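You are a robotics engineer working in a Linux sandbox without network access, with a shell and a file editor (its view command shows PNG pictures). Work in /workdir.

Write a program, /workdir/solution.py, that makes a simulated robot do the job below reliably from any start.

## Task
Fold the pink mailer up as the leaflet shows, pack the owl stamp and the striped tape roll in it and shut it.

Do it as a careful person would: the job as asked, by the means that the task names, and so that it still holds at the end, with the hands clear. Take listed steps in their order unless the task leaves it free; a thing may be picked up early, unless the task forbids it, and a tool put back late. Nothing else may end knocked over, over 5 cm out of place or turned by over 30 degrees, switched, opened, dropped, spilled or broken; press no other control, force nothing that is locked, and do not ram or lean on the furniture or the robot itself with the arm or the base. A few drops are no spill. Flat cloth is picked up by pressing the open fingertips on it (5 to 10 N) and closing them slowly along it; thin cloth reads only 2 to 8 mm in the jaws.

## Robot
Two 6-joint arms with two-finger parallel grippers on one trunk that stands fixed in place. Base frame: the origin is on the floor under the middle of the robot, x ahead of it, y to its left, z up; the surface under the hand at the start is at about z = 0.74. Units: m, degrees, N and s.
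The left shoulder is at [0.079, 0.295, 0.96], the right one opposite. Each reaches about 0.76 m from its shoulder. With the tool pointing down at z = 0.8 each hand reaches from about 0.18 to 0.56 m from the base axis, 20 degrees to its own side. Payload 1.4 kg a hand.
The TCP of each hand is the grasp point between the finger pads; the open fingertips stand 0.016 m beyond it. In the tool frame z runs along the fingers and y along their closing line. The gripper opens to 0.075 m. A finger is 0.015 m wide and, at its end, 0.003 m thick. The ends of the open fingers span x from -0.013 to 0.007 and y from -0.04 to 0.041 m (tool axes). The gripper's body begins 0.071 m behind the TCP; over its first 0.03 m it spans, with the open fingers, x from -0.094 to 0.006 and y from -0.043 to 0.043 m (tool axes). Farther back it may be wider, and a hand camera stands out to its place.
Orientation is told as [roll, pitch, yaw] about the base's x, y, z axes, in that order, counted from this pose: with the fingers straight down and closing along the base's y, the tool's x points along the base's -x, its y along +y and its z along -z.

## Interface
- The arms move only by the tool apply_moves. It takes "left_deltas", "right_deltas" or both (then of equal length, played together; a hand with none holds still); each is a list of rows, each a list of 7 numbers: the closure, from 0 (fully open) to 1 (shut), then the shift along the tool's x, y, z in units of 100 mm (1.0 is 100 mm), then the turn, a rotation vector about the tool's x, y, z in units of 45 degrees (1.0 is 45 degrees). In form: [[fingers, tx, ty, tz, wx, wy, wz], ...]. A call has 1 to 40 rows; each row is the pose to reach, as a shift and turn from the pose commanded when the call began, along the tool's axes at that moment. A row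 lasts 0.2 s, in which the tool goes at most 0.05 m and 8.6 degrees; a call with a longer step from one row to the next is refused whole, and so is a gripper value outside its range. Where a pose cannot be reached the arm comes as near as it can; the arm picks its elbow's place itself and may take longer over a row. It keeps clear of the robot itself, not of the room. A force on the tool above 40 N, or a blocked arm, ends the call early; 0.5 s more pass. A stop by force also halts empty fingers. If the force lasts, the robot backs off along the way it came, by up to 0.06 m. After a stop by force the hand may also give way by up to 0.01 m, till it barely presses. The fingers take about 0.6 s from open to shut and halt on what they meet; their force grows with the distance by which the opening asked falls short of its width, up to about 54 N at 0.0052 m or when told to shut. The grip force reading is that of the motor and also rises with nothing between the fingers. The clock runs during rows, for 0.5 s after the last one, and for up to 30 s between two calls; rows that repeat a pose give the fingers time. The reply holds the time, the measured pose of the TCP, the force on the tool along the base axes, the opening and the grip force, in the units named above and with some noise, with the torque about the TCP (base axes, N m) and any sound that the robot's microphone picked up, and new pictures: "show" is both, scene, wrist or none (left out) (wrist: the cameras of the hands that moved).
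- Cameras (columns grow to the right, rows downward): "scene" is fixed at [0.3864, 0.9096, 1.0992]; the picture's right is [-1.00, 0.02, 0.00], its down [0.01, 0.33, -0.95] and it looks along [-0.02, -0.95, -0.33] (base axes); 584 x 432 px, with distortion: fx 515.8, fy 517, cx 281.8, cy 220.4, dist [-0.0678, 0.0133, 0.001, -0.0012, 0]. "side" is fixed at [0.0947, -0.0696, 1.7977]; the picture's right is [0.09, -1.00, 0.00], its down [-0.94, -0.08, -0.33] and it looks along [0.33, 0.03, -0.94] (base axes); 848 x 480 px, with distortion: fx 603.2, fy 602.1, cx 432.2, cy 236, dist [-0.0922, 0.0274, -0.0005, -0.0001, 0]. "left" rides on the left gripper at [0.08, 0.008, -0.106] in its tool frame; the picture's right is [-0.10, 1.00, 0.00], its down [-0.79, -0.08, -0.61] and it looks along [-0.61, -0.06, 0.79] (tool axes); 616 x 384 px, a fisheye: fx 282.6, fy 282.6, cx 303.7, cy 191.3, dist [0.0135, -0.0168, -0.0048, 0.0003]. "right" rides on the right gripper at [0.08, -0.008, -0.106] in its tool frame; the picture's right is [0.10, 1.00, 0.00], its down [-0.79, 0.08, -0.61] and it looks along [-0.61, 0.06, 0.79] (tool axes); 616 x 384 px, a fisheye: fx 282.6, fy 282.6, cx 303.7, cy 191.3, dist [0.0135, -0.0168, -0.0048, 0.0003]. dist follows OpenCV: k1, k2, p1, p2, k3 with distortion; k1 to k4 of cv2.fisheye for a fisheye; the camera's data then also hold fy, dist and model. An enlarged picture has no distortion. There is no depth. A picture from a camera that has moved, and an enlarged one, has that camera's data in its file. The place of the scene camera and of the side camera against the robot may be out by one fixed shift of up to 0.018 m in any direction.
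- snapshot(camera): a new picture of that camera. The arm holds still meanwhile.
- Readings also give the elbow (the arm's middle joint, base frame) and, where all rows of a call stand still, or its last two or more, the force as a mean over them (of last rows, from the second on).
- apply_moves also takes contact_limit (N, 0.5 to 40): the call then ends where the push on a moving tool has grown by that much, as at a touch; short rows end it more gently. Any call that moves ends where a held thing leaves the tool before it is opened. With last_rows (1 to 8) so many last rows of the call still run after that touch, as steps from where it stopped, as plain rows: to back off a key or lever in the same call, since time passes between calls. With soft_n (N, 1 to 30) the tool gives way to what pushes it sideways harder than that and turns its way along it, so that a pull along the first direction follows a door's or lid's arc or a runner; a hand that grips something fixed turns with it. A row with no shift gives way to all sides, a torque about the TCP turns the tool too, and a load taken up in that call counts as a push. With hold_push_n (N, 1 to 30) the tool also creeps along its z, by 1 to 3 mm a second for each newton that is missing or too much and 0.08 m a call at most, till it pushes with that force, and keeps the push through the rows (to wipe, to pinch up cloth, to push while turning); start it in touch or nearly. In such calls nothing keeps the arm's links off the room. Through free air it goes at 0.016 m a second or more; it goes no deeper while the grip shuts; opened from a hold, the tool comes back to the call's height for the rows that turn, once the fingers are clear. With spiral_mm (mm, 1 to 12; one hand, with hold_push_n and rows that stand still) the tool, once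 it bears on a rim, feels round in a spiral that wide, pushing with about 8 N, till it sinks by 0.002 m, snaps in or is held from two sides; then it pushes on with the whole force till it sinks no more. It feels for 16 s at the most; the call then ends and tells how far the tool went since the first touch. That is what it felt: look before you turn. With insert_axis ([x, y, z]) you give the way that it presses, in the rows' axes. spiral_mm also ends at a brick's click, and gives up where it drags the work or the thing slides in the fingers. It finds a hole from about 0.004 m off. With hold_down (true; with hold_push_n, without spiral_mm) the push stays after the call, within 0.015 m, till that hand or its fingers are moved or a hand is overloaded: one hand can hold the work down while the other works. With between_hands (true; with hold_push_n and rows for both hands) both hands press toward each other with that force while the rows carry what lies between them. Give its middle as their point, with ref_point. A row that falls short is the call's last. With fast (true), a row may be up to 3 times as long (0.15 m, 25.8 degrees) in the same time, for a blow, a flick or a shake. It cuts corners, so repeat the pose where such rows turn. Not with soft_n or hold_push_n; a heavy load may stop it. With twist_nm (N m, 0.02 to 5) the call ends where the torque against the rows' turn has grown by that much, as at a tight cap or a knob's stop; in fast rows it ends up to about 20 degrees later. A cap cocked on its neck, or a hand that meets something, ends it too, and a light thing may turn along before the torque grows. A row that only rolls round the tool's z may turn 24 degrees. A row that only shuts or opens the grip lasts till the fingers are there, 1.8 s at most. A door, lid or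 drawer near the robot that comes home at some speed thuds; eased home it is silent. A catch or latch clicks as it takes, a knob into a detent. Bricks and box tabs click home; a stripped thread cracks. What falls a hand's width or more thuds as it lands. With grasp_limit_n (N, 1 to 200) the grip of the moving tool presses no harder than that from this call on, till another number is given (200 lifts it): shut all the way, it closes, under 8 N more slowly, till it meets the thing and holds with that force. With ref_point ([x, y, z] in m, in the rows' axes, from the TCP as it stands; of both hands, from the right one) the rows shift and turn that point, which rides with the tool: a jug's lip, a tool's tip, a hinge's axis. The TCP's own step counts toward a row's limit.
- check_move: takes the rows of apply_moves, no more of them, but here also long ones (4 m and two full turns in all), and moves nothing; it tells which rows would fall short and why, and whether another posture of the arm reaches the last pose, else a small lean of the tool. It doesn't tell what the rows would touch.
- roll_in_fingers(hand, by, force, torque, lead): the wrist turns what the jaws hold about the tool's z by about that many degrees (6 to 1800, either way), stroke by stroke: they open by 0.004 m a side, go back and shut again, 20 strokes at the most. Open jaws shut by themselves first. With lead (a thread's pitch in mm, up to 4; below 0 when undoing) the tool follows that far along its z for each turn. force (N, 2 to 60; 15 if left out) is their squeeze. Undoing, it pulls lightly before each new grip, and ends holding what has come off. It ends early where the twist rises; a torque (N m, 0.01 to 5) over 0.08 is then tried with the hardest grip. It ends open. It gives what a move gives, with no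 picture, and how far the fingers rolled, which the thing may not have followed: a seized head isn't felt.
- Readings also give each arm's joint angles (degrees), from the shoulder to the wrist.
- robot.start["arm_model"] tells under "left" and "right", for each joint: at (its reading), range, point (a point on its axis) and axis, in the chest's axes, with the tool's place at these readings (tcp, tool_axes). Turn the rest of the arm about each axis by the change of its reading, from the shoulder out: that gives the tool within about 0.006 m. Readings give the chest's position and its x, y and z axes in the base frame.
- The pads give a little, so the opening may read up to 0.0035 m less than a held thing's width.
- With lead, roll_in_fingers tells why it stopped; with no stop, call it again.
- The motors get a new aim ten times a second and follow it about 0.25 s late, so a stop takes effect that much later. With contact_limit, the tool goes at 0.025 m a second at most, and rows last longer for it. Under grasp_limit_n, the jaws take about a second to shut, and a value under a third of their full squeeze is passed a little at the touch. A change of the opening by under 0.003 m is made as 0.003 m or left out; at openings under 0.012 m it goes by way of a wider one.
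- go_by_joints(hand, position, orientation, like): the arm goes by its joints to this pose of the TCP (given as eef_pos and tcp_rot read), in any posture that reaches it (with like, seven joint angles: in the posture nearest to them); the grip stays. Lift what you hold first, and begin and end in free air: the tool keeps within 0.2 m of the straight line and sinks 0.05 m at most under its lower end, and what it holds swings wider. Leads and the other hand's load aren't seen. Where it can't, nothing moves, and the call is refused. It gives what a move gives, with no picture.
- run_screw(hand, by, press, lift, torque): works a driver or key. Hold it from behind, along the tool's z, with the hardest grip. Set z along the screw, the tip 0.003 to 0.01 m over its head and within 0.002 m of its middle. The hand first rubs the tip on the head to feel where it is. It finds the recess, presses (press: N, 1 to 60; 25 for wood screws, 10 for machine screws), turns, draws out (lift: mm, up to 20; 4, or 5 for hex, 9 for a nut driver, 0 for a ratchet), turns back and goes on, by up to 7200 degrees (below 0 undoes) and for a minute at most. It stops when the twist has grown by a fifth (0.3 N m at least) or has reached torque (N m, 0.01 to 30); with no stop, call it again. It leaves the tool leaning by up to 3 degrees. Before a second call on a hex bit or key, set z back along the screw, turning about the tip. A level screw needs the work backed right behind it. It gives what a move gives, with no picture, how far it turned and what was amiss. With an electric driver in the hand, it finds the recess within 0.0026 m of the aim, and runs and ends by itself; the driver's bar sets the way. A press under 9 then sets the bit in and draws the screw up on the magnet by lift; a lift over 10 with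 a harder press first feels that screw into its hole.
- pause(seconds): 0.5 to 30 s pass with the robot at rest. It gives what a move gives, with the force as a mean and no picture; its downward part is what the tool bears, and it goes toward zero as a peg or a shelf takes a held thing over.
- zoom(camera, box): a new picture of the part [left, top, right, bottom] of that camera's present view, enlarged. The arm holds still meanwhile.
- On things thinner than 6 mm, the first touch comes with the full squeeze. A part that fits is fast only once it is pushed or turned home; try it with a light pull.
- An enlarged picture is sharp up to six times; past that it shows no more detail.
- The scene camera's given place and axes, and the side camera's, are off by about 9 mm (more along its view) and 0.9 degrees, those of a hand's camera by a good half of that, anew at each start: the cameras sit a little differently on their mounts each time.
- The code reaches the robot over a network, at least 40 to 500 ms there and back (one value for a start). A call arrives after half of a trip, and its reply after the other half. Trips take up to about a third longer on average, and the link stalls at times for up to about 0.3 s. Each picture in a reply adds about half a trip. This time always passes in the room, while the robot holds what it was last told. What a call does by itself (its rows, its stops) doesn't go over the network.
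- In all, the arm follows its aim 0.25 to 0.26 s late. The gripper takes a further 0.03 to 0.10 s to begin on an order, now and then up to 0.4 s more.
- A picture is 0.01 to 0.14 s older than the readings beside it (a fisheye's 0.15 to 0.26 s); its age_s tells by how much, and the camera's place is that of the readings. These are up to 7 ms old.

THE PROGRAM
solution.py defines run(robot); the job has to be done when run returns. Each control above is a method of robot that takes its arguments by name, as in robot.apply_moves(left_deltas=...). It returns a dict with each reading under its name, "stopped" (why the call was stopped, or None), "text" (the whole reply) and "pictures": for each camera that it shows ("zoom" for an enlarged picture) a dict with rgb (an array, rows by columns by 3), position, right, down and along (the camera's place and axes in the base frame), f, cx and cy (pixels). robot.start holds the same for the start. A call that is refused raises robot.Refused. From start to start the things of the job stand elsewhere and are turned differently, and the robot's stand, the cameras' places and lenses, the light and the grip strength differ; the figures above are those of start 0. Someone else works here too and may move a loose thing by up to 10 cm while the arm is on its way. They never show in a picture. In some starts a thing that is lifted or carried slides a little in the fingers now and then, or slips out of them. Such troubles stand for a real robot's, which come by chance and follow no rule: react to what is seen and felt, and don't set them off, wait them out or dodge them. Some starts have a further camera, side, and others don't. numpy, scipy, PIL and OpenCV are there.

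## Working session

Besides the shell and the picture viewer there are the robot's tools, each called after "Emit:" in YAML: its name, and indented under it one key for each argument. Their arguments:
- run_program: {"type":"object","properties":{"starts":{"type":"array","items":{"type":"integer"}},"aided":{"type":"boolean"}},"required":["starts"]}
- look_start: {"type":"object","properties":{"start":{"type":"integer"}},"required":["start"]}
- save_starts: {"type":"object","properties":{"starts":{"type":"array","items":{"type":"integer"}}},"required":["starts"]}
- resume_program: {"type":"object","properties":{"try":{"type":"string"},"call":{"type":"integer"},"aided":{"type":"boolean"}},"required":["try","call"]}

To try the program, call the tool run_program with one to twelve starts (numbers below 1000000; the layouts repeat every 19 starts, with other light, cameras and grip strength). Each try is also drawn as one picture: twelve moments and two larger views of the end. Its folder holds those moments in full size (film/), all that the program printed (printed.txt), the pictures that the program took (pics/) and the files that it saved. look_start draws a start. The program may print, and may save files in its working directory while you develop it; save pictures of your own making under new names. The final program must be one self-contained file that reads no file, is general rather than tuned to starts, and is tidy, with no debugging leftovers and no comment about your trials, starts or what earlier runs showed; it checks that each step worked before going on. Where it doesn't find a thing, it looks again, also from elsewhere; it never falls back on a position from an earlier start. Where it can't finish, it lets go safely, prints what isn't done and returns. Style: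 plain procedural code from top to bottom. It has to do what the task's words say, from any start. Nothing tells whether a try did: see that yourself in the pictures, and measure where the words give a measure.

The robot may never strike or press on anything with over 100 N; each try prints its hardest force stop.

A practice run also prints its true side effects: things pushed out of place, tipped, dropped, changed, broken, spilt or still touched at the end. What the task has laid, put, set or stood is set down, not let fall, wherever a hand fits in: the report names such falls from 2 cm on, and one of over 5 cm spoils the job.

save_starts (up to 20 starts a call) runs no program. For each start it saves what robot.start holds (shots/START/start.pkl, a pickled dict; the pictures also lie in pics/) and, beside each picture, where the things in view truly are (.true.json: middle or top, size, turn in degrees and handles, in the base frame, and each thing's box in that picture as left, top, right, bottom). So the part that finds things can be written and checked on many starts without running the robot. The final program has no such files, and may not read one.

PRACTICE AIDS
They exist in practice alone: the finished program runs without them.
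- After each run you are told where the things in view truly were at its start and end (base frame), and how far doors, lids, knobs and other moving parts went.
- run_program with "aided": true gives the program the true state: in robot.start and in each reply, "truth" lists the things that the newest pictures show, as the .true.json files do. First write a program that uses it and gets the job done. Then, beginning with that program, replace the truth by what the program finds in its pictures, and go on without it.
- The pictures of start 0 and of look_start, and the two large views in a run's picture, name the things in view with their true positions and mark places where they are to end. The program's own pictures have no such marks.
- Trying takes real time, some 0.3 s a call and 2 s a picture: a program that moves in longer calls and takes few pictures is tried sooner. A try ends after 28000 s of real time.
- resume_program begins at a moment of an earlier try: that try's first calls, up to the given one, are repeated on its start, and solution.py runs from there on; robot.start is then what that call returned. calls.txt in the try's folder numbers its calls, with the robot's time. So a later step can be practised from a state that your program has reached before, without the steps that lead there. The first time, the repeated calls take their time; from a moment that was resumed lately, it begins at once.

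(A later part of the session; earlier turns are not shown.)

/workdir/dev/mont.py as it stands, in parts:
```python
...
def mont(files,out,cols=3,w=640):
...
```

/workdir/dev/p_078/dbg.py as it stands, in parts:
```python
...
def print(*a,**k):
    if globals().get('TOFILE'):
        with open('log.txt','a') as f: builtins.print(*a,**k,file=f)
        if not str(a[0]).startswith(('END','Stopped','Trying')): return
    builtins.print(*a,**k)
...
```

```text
truly, at the start (base frame, m): pink mailer middle [0.329, 0.221, 0.741], turned -109.0 degrees; owl stamp middle [0.546, -0.062, 0.753], turned 155.0 degrees; pink mailer inside top [0.333, 0.22, 0.743], turned -109.0 degrees; striped tape roll middle [0.505, -0.133, 0.753], turned -30.0 degrees; pink mailer front wall middle [0.251, 0.249, 0.741], turned to 0.0 degrees (shut 90.0, open 0.0); pink mailer back wall middle [0.408, 0.194, 0.741], turned to -0.0 degrees (shut 90.0, open 0.0); pink mailer left outer wall middle [0.369, 0.335, 0.741], turned to -0.0 degrees (shut 90.0, open 0.0); pink mailer left front ear middle [0.288, 0.35, 0.741], turned to -0.0 degrees (shut 90.0, open 0.0); pink mailer right outer wall middle [0.289, 0.108, 0.741], turned to -0.0 degrees (shut 90.0, open 0.0); pink mailer left back ear middle [0.442, 0.296, 0.741], turned to 0.0 degrees (shut 90.0, open 0.0); pink mailer right front ear middle [0.217, 0.147, 0.741], turned to -0.0 degrees (shut 90.0, open 0.0); pink mailer right back ear middle [0.37, 0.093, 0.741], turned to 0.0 degrees (shut 90.0, open 0.0); pink mailer left wall top middle [0.381, 0.367, 0.741], turned to -0.0 degrees (shut 90.0, open 0.0); pink mailer right wall top middle [0.278, 0.075, 0.741], turned to -0.0 degrees (shut 90.0, open 0.0); pink mailer lid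 middle [0.484, 0.167, 0.741], turned to -0.0 degrees (shut 90.0, open 0.0); pink mailer right inner wall middle [0.267, 0.043, 0.741], turned to -0.0 degrees (shut 90.0, open 0.0)
truly, at the end (base frame, m): pink mailer middle [0.364, 0.112, 0.741], turned -68.0 degrees; owl stamp middle [0.381, 0.075, 0.752], turned -158.0 degrees; pink mailer inside top [0.368, 0.114, 0.743], turned -68.0 degrees; pink mailer left wall top middle [0.332, 0.191, 0.804], turned to 92.1 degrees (shut 90.0, open 0.0); pink mailer left outer wall middle [0.331, 0.194, 0.773], turned to 89.6 degrees (shut 90.0, open 0.0); pink mailer left lid wing middle [0.337, 0.183, 0.779], turned to 94.0 degrees (shut 90.0, open 0.0); pink mailer left inner wall middle [0.334, 0.188, 0.774], turned to 87.2 degrees (shut 90.0, open 0.0)
truly, parts that move: pink mailer front wall turns from 90 (shut) to 0 (open) degrees: 0 at the start, 0 to 147.6 on the way, 89.2 at the end; pink mailer back wall turns from 90 (shut) to 0 (open) degrees: -0 at the start, -0.2 to 91.2 on the way, 91.2 at the end; pink mailer left outer wall turns from 90 (shut) to 0 (open) degrees: -0 at the start, -0.2 to 90.5 on the way, 89.6 at the end; pink mailer left front ear turns from 90 (shut) to 0 (open) degrees: -0 at the start, -30.6 to 172 on the way, 89.4 at the end; pink mailer right outer wall turns from 90 (shut) to 0 (open) degrees: -0 at the start, -0.2 to 90.5 on the way, 89.6 at the end; pink mailer left back ear turns from 90 (shut) to 0 (open) degrees: 0 at the start, 0 to 162.1 on the way, 89.4 at the end; pink mailer right front ear turns from 90 (shut) to 0 (open) degrees: -0 at the start, -30.6 to 172 on the way, 89.4 at the end; pink mailer right back ear turns from 90 (shut) to 0 (open) degrees: 0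 at the start, 0 to 171.4 on the way, 89.5 at the end

start 151: the program ran to its end; ended at 1765 s after 837 calls; force stops 0; side effects: none; picture: runs/078_start151/film.png
truly, at the start (base frame, m): pink mailer middle [0.471, 0.235, 0.741], turned -57.0 degrees; owl stamp middle [0.473, -0.136, 0.753], turned -156.0 degrees; pink mailer inside top [0.475, 0.238, 0.743], turned -57.0 degrees; striped tape roll middle [0.5, -0.213, 0.753], turned 19.0 degrees; pink mailer left front ear middle [0.344, 0.28, 0.741], turned to -0.0 degrees (shut 90.0, open 0.0); order tray middle [0.486, -0.174, 0.744], turned -161.0 degrees; pink mailer front wall middle [0.402, 0.19, 0.741], turned to 0.0 degrees (shut 90.0, open 0.0); pink mailer left outer wall middle [0.405, 0.336, 0.741], turned to -0.0 degrees (shut 90.0, open 0.0); pink mailer left wall top middle [0.386, 0.365, 0.741], turned to -0.0 degrees (shut 90.0, open 0.0); pink mailer right front ear middle [0.462, 0.101, 0.741], turned to -0.0 degrees (shut 90.0, open 0.0); pink mailer left inner wall middle [0.368, 0.393, 0.741], turned to -0.0 degrees (shut 90.0, open 0.0); pink mailer left back ear middle [0.48, 0.37, 0.741], turned to 0.0 degrees (shut 90.0, open 0.0); pink mailer back wall middle [0.541, 0.281, 0.741], turned to -0.0 degrees (shut 90.0, open 0.0); pink mailer right outer wall middle [0.537, 0.135, 0.741], turned to -0.0 degrees (shut 90.0, open 0.0); pink mailer right inner wall middle [0.575, 0.078, 0.741], turned to -0.0 degrees (shut 90.0, open 0.0); pink mailer right wall top middle [0.556, 0.106, 0.741], turned to -0.0 degrees (shut 90.0, open 0.0)
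truly, at the end (base frame, m): pink mailer middle [0.387, 0.075, 0.741], turned -64.0 degrees; pink mailer left wall top middle [0.351, 0.152, 0.804], turned to 93.3 degrees (shut 90.0, open 0.0)
truly, parts that move: pink mailer left front ear turns from 90 (shut) to 0 (open) degrees: -0 at the start, -39.4 to 172 on the way, 89.4 at the end; pink mailer front wall turns from 90 (shut) to 0 (open) degrees: 0 at the start, 0 to 149.7 on the way, 89.2 at the end; pink mailer left outer wall turns from 90 (shut) to 0 (open) degrees: -0 at the start, -0.2 to 90.5 on the way, 89.6 at the end; pink mailer left wall top turns from 90 (shut) to 0 (open) degrees: -0 at the start, -0.9 to 99 on the way, 93.3 at the end; pink mailer right front ear turns from 90 (shut) to 0 (open) degrees: -0 at the start, -39.4 to 172 on the way, 89.5 at the end; pink mailer left inner wall turns from 90 (shut) to 0 (open) degrees: -0 at the start, -0.1 to 110.6 on the way, 86.1 at the end; pink mailer left back ear turns from 90 (shut) to 0 (open) degrees: 0 at the start, 0 to 166.3 on the way, 89.5 at the end; pink mailer back wall turns from 90 (shut) to 0 (open) degrees: -0 at the start, -0.2 to 91.2 on the way, 91.2 at the end
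```

```bash
cd /workdir; cmp solution.py dev/solution_078.py && echo same; cat dev/mont.py; ls -d runs/078*; ls runs/078_start151 runs/078_start151/film; ls runs/078_start151/pics | tail -30
```

```text
same
import cv2,numpy as np,sys,glob
def mont(files,out,cols=3,w=640):
    ims=[]
    for f in files:
        im=cv2.imread(f) if isinstance(f,str) else f
        im=cv2.resize(im,(w,int(w*im.shape[0]/im.shape[1])),interpolation=cv2.INTER_AREA if im.shape[1]>w else cv2.INTER_CUBIC).copy()
        if isinstance(f,str): cv2.putText(im,f.split('/')[-1][:-4],(4,16),0,0.5,(0,255,255),1)
        ims.append(im)
    rows=[]
    for i in range(0,len(ims),cols):
        r=ims[i:i+cols]; H=max(x.shape[0] for x in r)
        r=[np.pad(x,((0,H-x.shape[0]),(0,0),(0,0))) for x in r]
        r+=[np.zeros_like(r[0])]*(cols-len(r)); rows.append(np.hstack(r))
    cv2.imwrite(out,np.vstack(rows))
if __name__=='__main__':
    fs=[]
    for a in sys.argv[3:]: fs+=sorted(glob.glob(a))
    mont(fs,'/workdir/m.png',int(sys.argv[1]),int(sys.argv[2]))
runs/078_start134
runs/078_start135
runs/078_start136
runs/078_start137
runs/078_start138
runs/078_start139
runs/078_start140
runs/078_start141
runs/078_start145
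runs/078_start147
runs/078_start149
runs/078_start151
runs/078_start151:
calls.txt
film
film.png
pics
printed.txt
solution.py

runs/078_start151/film:
00_0s.png
01_48s.png
02_102s.png
03_221s.png
04_353s.png
05_548s.png
06_749s.png
07_924s.png
08_1124s.png
09_1313s.png
10_1561s.png
11_1765s.png
842_left.json
842_left.png
852_left.json
852_left.png
853_zoom.json
853_zoom.png
854_zoom.json
854_zoom.png
855_right.json
855_right.png
857_left.json
857_left.png
880_left.json
880_left.png
881_zoom.json
881_zoom.png
882_zoom.json
882_zoom.png
883_right.json
883_right.png
887_left.json
887_left.png
892_left.json
892_left.png
893_zoom.json
893_zoom.png
894_zoom.json
894_zoom.png
895_right.json
895_right.png
```

```bash
cd /workdir; python dev/mont.py 4 480 'runs/078_start*/film/11_*.png'; python -c "
import cv2,glob
for f in sorted(glob.glob('runs/078_start*/film/11_*.png')): print(f, cv2.imread(f).shape)
print(cv2.imread('runs/078_start151/film.png').shape)"; tail -n 15 runs/078_start151/printed.txt runs/078_start145/printed.txt
```

```text
runs/078_start134/film/11_1400s.png (400, 640, 3)
runs/078_start135/film/11_1694s.png (400, 640, 3)
runs/078_start136/film/11_1536s.png (400, 640, 3)
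runs/078_start137/film/11_1618s.png (400, 640, 3)
runs/078_start138/film/11_1670s.png (400, 640, 3)
runs/078_start139/film/11_1870s.png (400, 640, 3)
runs/078_start140/film/11_1593s.png (400, 640, 3)
runs/078_start141/film/11_1605s.png (400, 640, 3)
runs/078_start145/film/11_1807s.png (400, 640, 3)
runs/078_start147/film/11_1743s.png (400, 640, 3)
runs/078_start149/film/11_1428s.png (400, 640, 3)
runs/078_start151/film/11_1765s.png (400, 640, 3)
(1000, 1280, 3)
==> runs/078_start151/printed.txt <==

==> runs/078_start145/printed.txt <==
```

View /workdir/m.png

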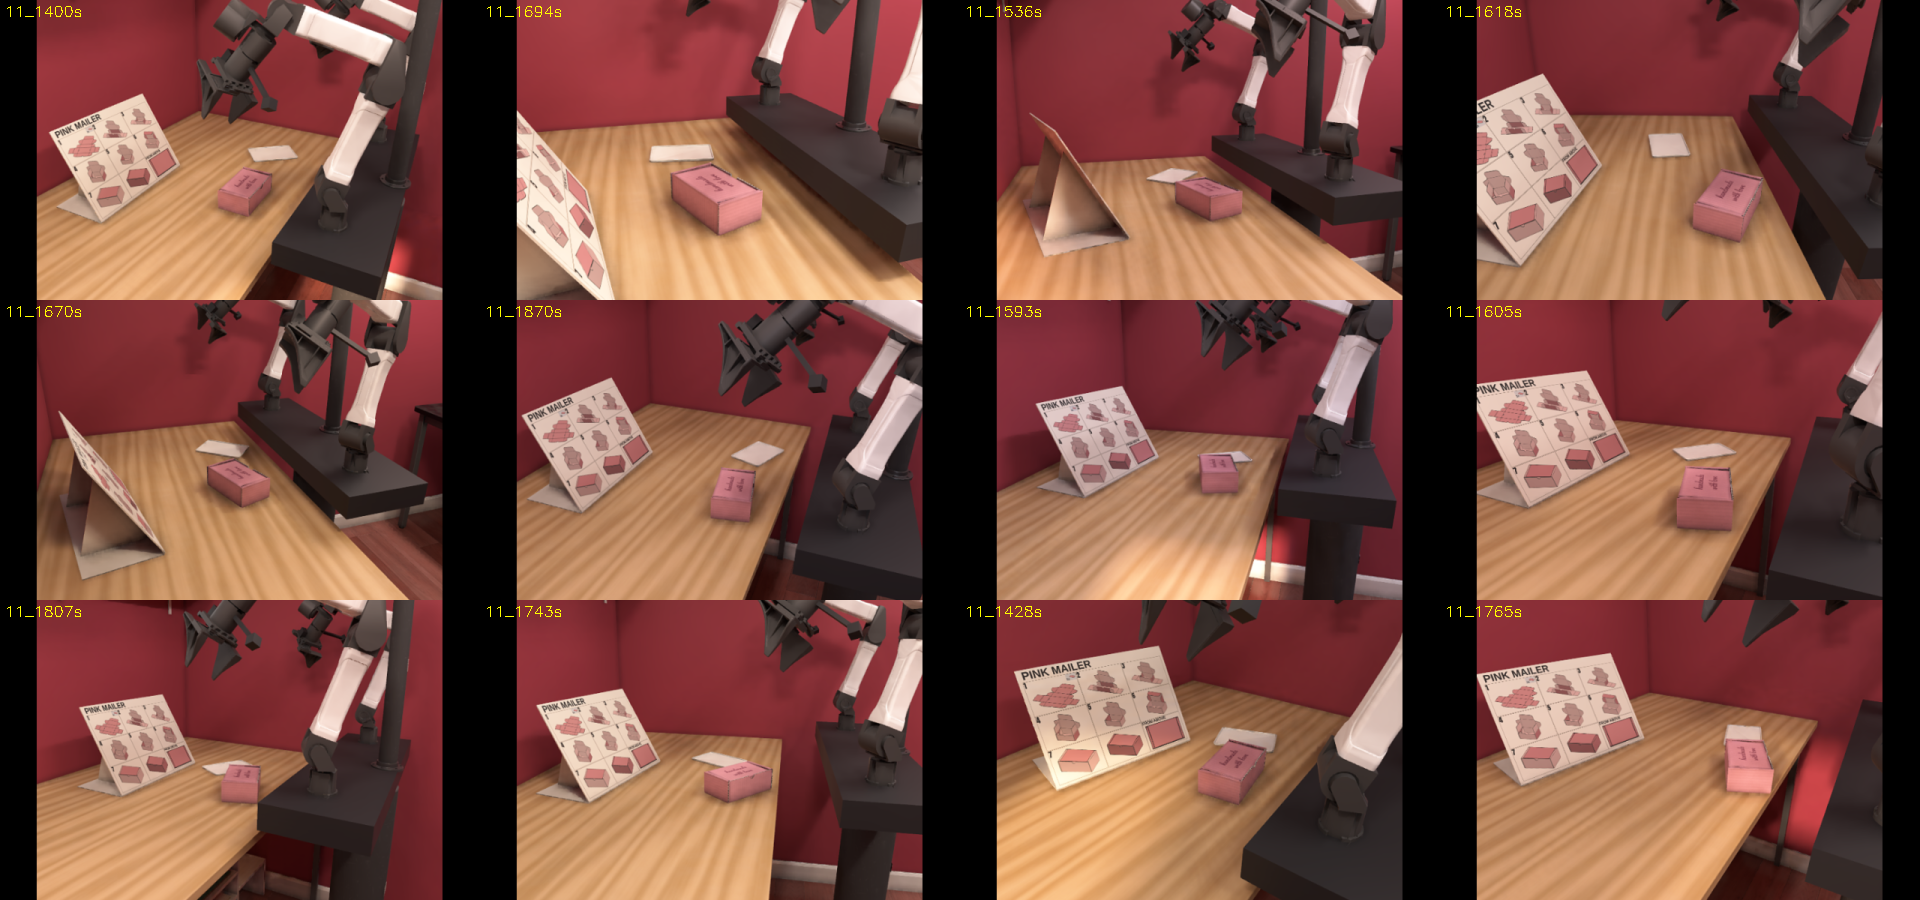

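```bash
cd /workdir; cat > /tmp/m2.py <<'E'
import sys,glob,cv2,numpy as np
sys.path.insert(0,'/workdir/dev')
from mont import mont
ims=[]
for d in sorted(glob.glob('runs/078_start*')):
    z=sorted(glob.glob(d+'/pics/*_zoom.png'),key=lambda f:int(f.split('/')[-1].split('_')[0]))
    for f in z[-2:]:
        im=cv2.imread(f); im=cv2.resize(im,(320,240),interpolation=cv2.INTER_AREA)
        cv2.putText(im,d[-3:]+' '+f.split('/')[-1][:-4],(4,16),0,0.5,(0,255,255),1); ims.append(im)
mont(ims,'/workdir/m_end.png',6,320)
ims=[]
for d in sorted(glob.glob('runs/078_start*')):
    im=cv2.imread(d+'/film.png')[600:].copy()
    cv2.putText(im,d[-3:],(4,36),0,1,(0,255,255),2); ims.append(im)
mont(ims,'/workdir/m_large.png',2,960)
E
python /tmp/m2.py; ls runs/078_start151/pics | grep png | sort -n | tail -60 | tr '\n' ' '; echo;  ls runs/078_start145/pics | grep png | sort -n | tail -60 | tr '\n' ' '
```

```text
707_right.png 712_right.png 723_right.png 724_zoom.png 725_zoom.png 726_left.png 728_right.png 730_scene.png 731_side.png 732_left.png 733_right.png 735_left.png 746_left.png 747_zoom.png 748_zoom.png 749_right.png 752_left.png 755_left.png 756_zoom.png 757_zoom.png 758_right.png 760_right.png 781_right.png 782_zoom.png 783_zoom.png 784_left.png 787_right.png 790_right.png 791_zoom.png 792_zoom.png 793_left.png 795_left.png 817_left.png 818_zoom.png 819_zoom.png 820_right.png 823_right.png 831_right.png 832_zoom.png 833_zoom.png 834_left.png 837_scene.png 838_side.png 839_left.png 840_right.png 842_left.png 852_left.png 853_zoom.png 854_zoom.png 855_right.png 857_left.png 880_left.png 881_zoom.png 882_zoom.png 883_right.png 887_left.png 892_left.png 893_zoom.png 894_zoom.png 895_right.png 
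785_zoom.png 786_zoom.png 787_right.png 798_left.png 799_zoom.png 800_zoom.png 801_right.png 804_left.png 809_left.png 810_zoom.png 811_zoom.png 812_right.png 814_right.png 834_right.png 835_zoom.png 836_zoom.png 837_left.png 840_right.png 844_right.png 845_zoom.png 846_zoom.png 847_left.png 849_left.png 871_left.png 872_zoom.png 873_zoom.png 874_right.png 877_scene.png 878_side.png 879_left.png 880_right.png 882_left.png 889_left.png 890_zoom.png 891_zoom.png 892_right.png 895_right.png 905_right.png 906_zoom.png 907_zoom.png 908_left.png 910_scene.png 911_side.png 912_left.png 913_right.png 915_left.png 925_left.png 926_zoom.png 927_zoom.png 928_right.png 930_left.png 956_left.png 957_zoom.png 958_zoom.png 959_right.png 963_left.png 968_left.png 969_zoom.png 970_zoom.png 971_right.png 
```

View /workdir/m_end.png

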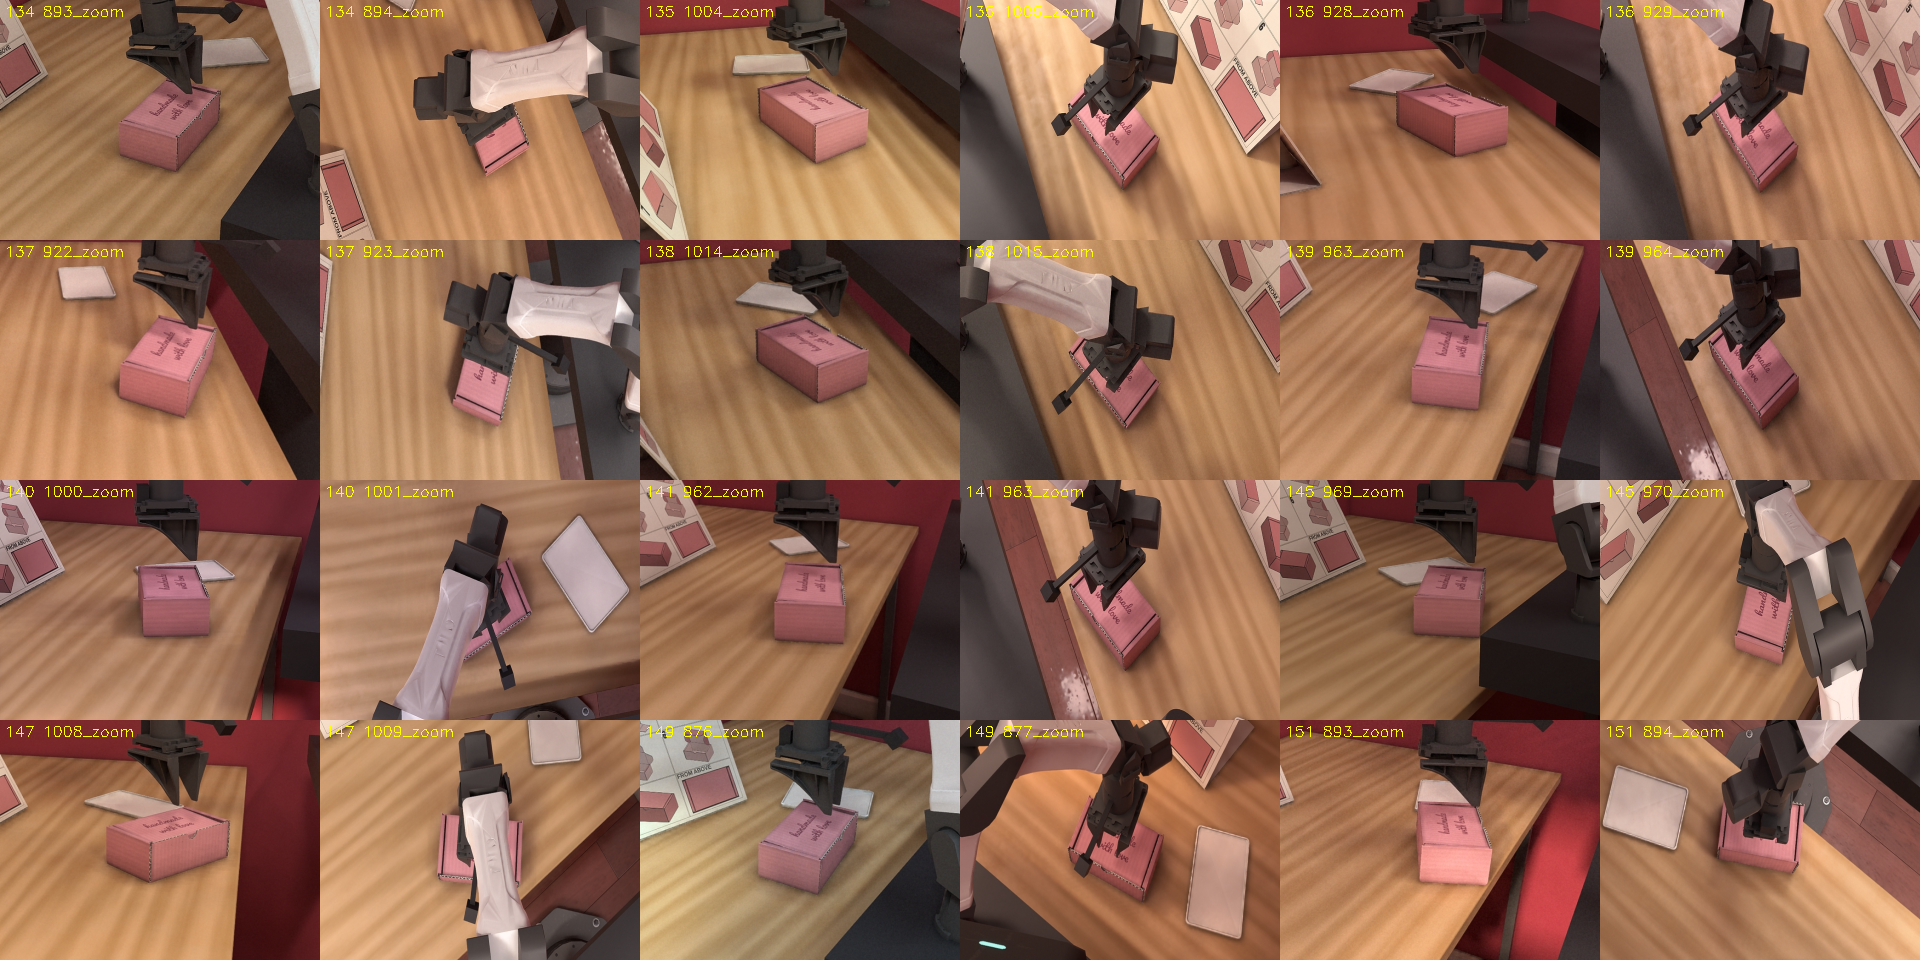

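View /workdir/m_large.png

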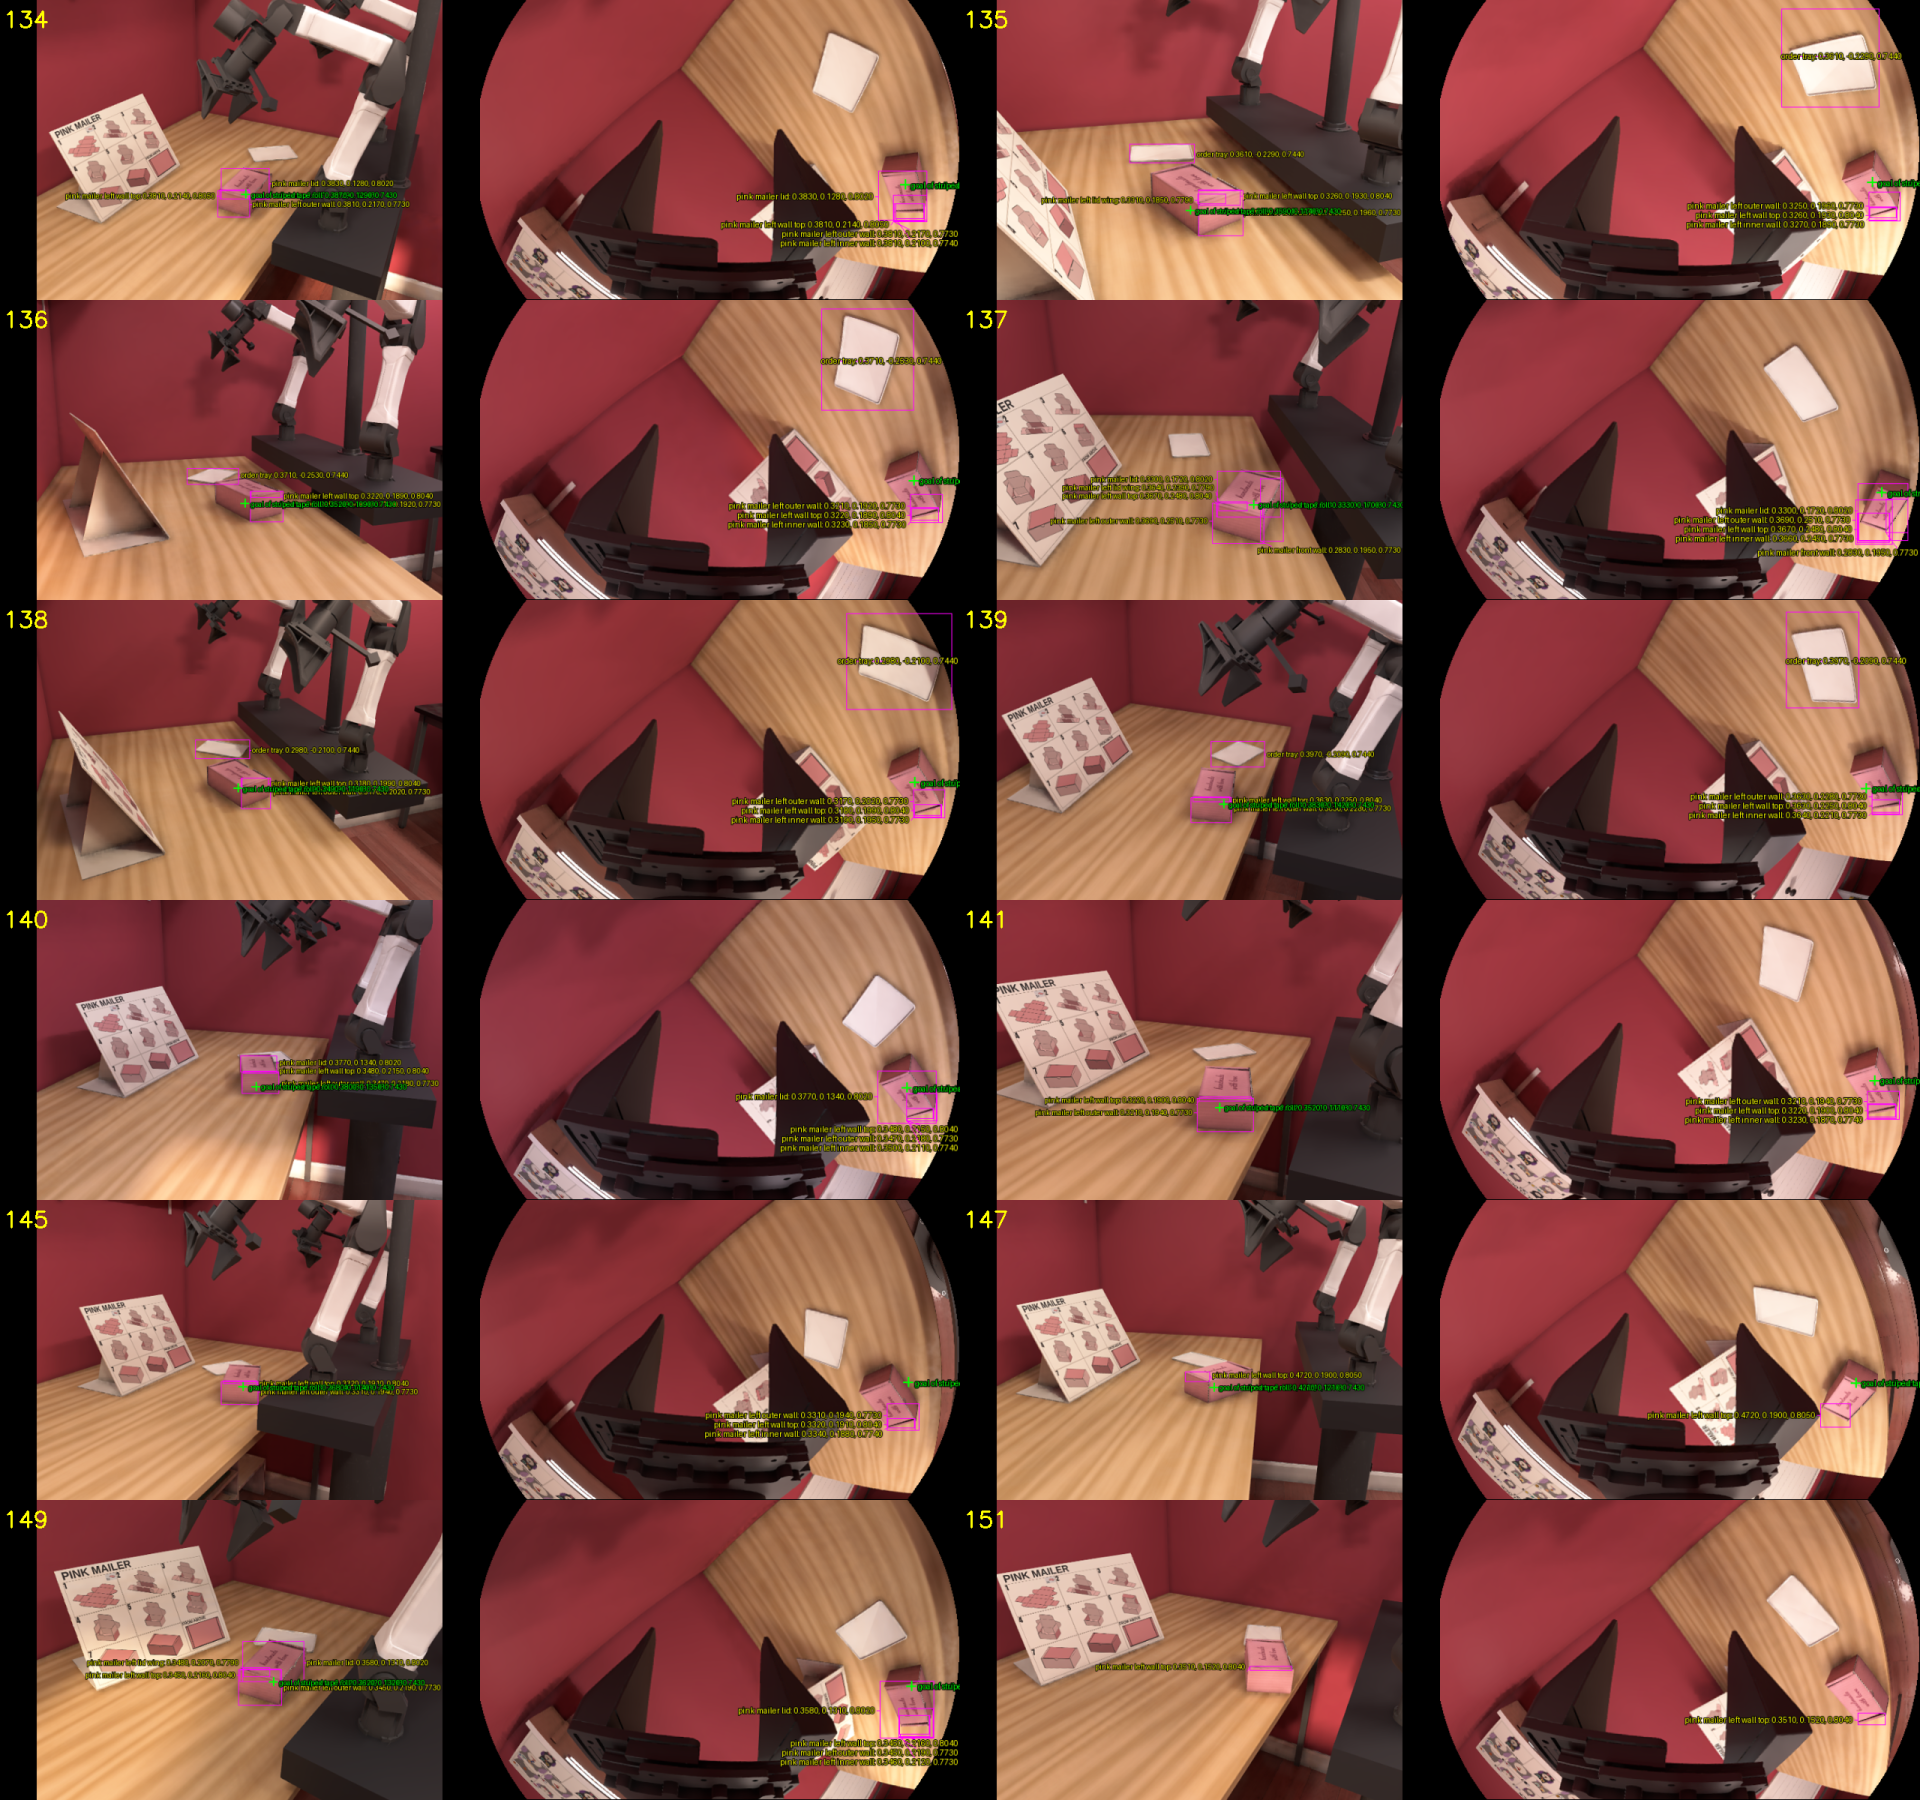

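```bash
cd /workdir; cat > /tmp/m3.py <<'E'
import sys,glob,cv2,numpy as np
sys.path.insert(0,'/workdir/dev')
from mont import mont
ims=[]
for d in sorted(glob.glob('runs/078_start*')):
    z=sorted(glob.glob(d+'/pics/*_side.png'),key=lambda f:int(f.split('/')[-1].split('_')[0]))
    f=z[-1]; im=cv2.imread(f)
    hsv=cv2.cvtColor(im,cv2.COLOR_BGR2HSV)
    cv2.putText(im,d[-3:]+' '+f.split('/')[-1][:-4],(4,26),0,0.9,(0,255,255),2); ims.append(im)
mont(ims,'/workdir/m_in.png',3,660)
E
python /tmp/m3.py; for d in runs/078_start*; do echo "$d: $(cat $d/printed.txt | tr '\n' '|')"; done
```

```text
runs/078_start134: 
runs/078_start135: 
runs/078_start136: 
runs/078_start137: 
runs/078_start138: Trying again to lift the front and side flaps: the mailer is not where it was|
runs/078_start139: 
runs/078_start140: Trying again to lock the sides: the right hand is held up|
runs/078_start141: 
runs/078_start145: 
runs/078_start147: 
runs/078_start149: 
runs/078_start151: 
```

View /workdir/m_in.png

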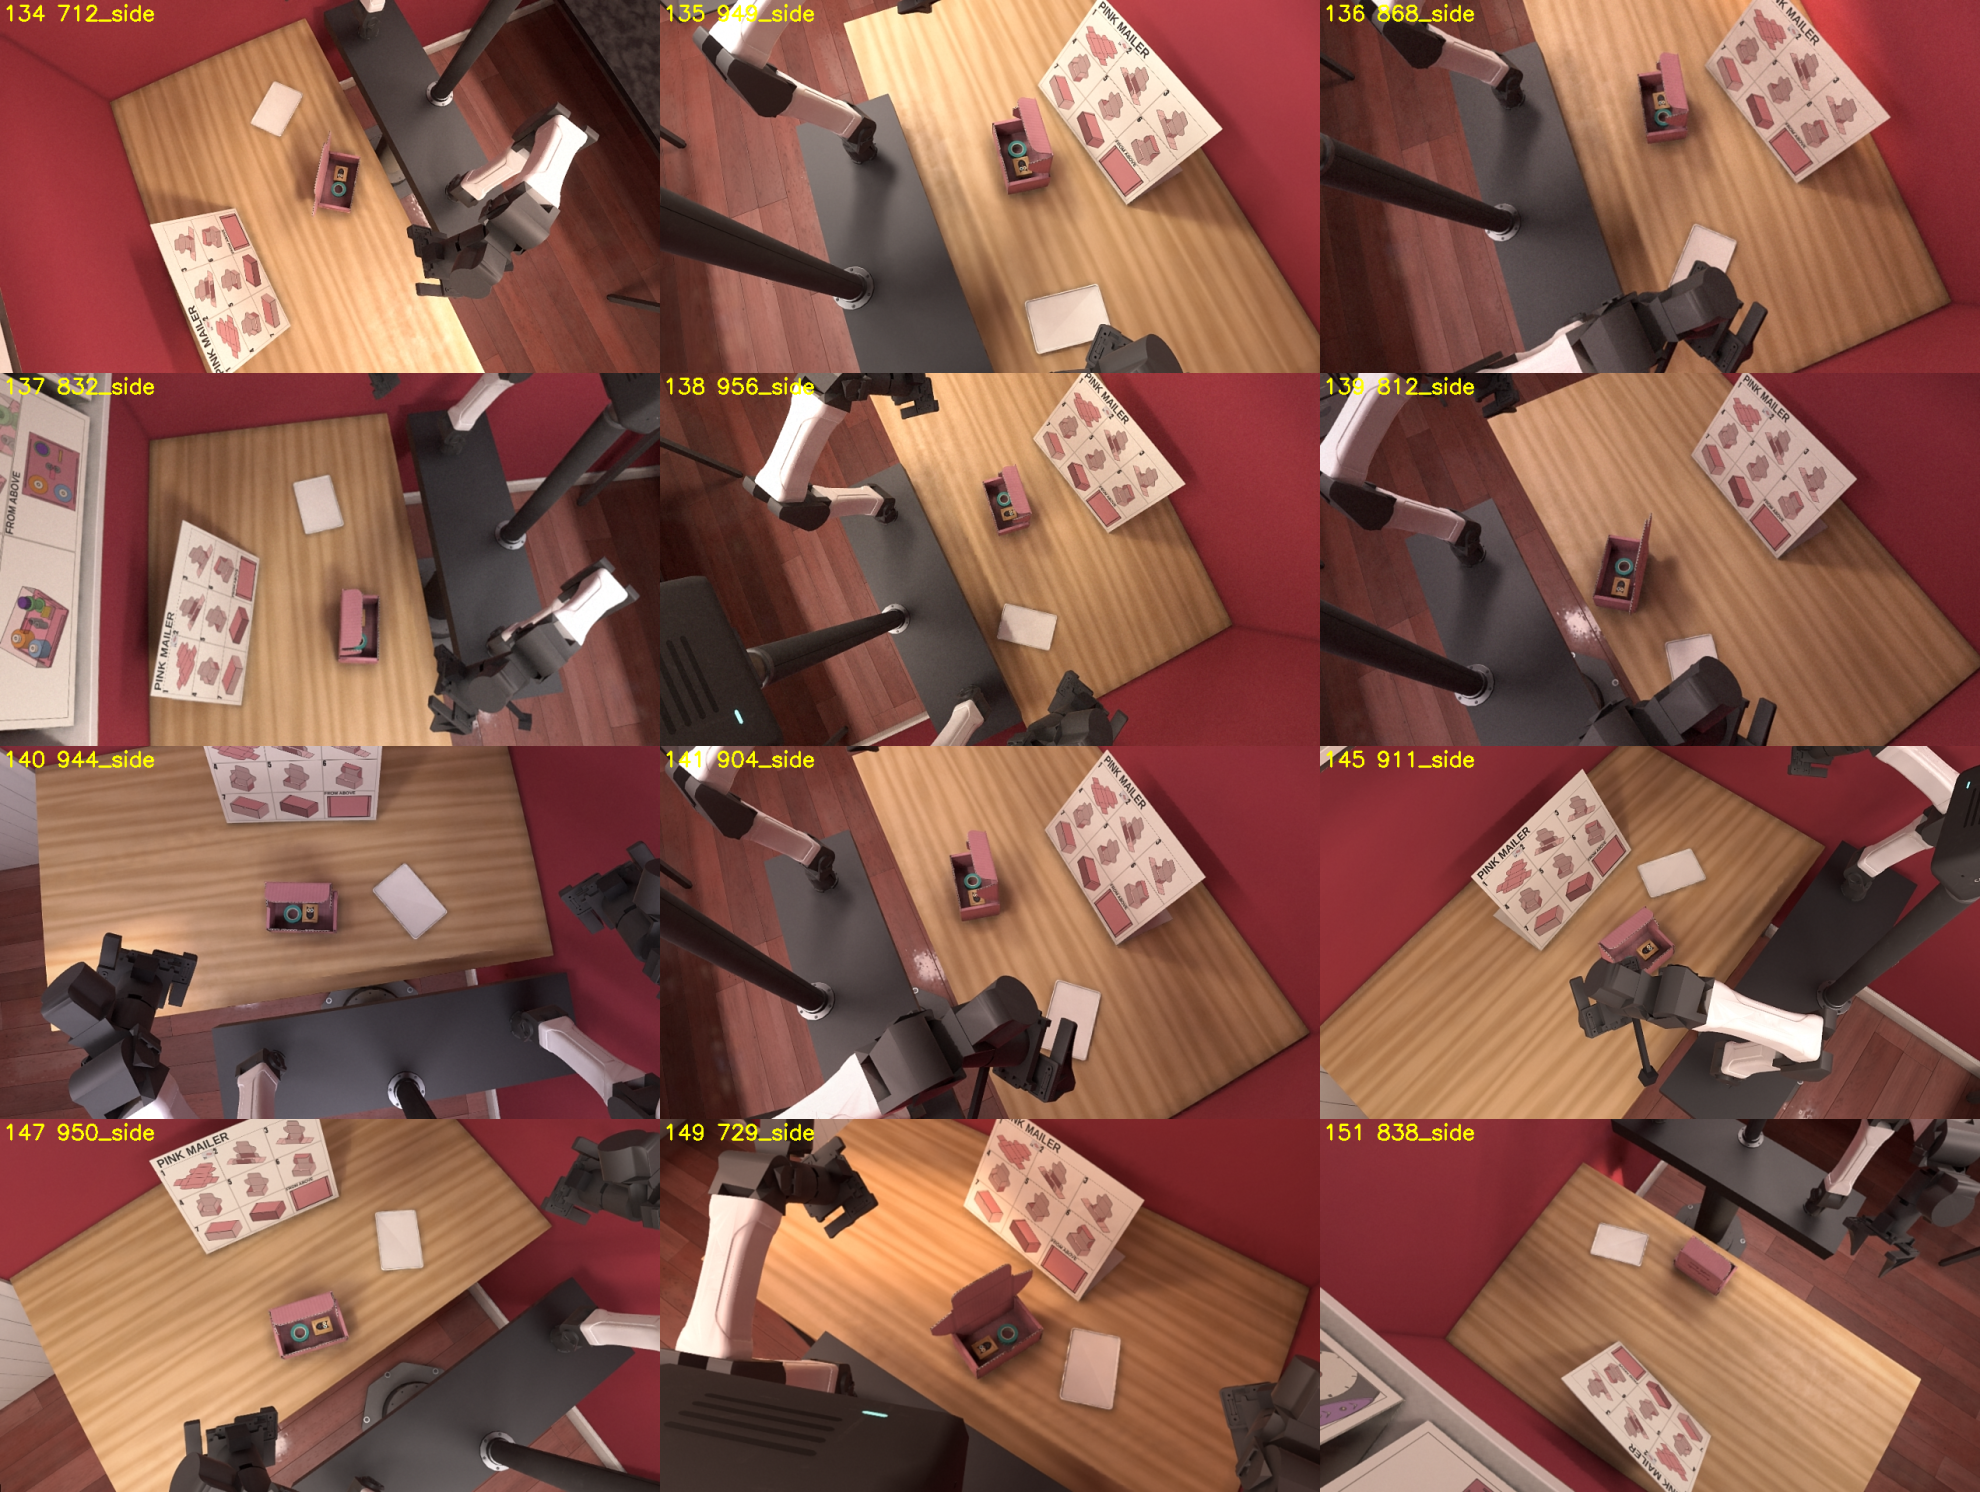

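```bash
cd /workdir; cat > /tmp/m4.py <<'E'
import sys,glob,cv2,numpy as np
sys.path.insert(0,'/workdir/dev')
from mont import mont
ims=[]
for s in ('137','145','151'):
    d='runs/078_start'+s
    z=sorted(glob.glob(d+'/pics/*_left.png')+glob.glob(d+'/pics/*_right.png'),key=lambda f:int(f.split('/')[-1].split('_')[0]))
    good=[]
    for f in z:
        hsv=cv2.cvtColor(cv2.imread(f),cv2.COLOR_BGR2HSV)
        n=((hsv[...,0]>70)&(hsv[...,0]<105)&(hsv[...,1]>60)&(hsv[...,2]>35)).sum()
        if n>120: good.append(f)
    for f in good[-6:]:
        im=cv2.imread(f); im=(255*(im/255.)**0.75).astype('uint8')
        cv2.putText(im,s+' '+f.split('/')[-1][:-4],(4,26),0,0.9,(0,255,255),2); ims.append(im)
mont(ims,'/workdir/m_in.png',3,616)
E
python /tmp/m4.py
```

```text
(no output)
```

View /workdir/m_in.png

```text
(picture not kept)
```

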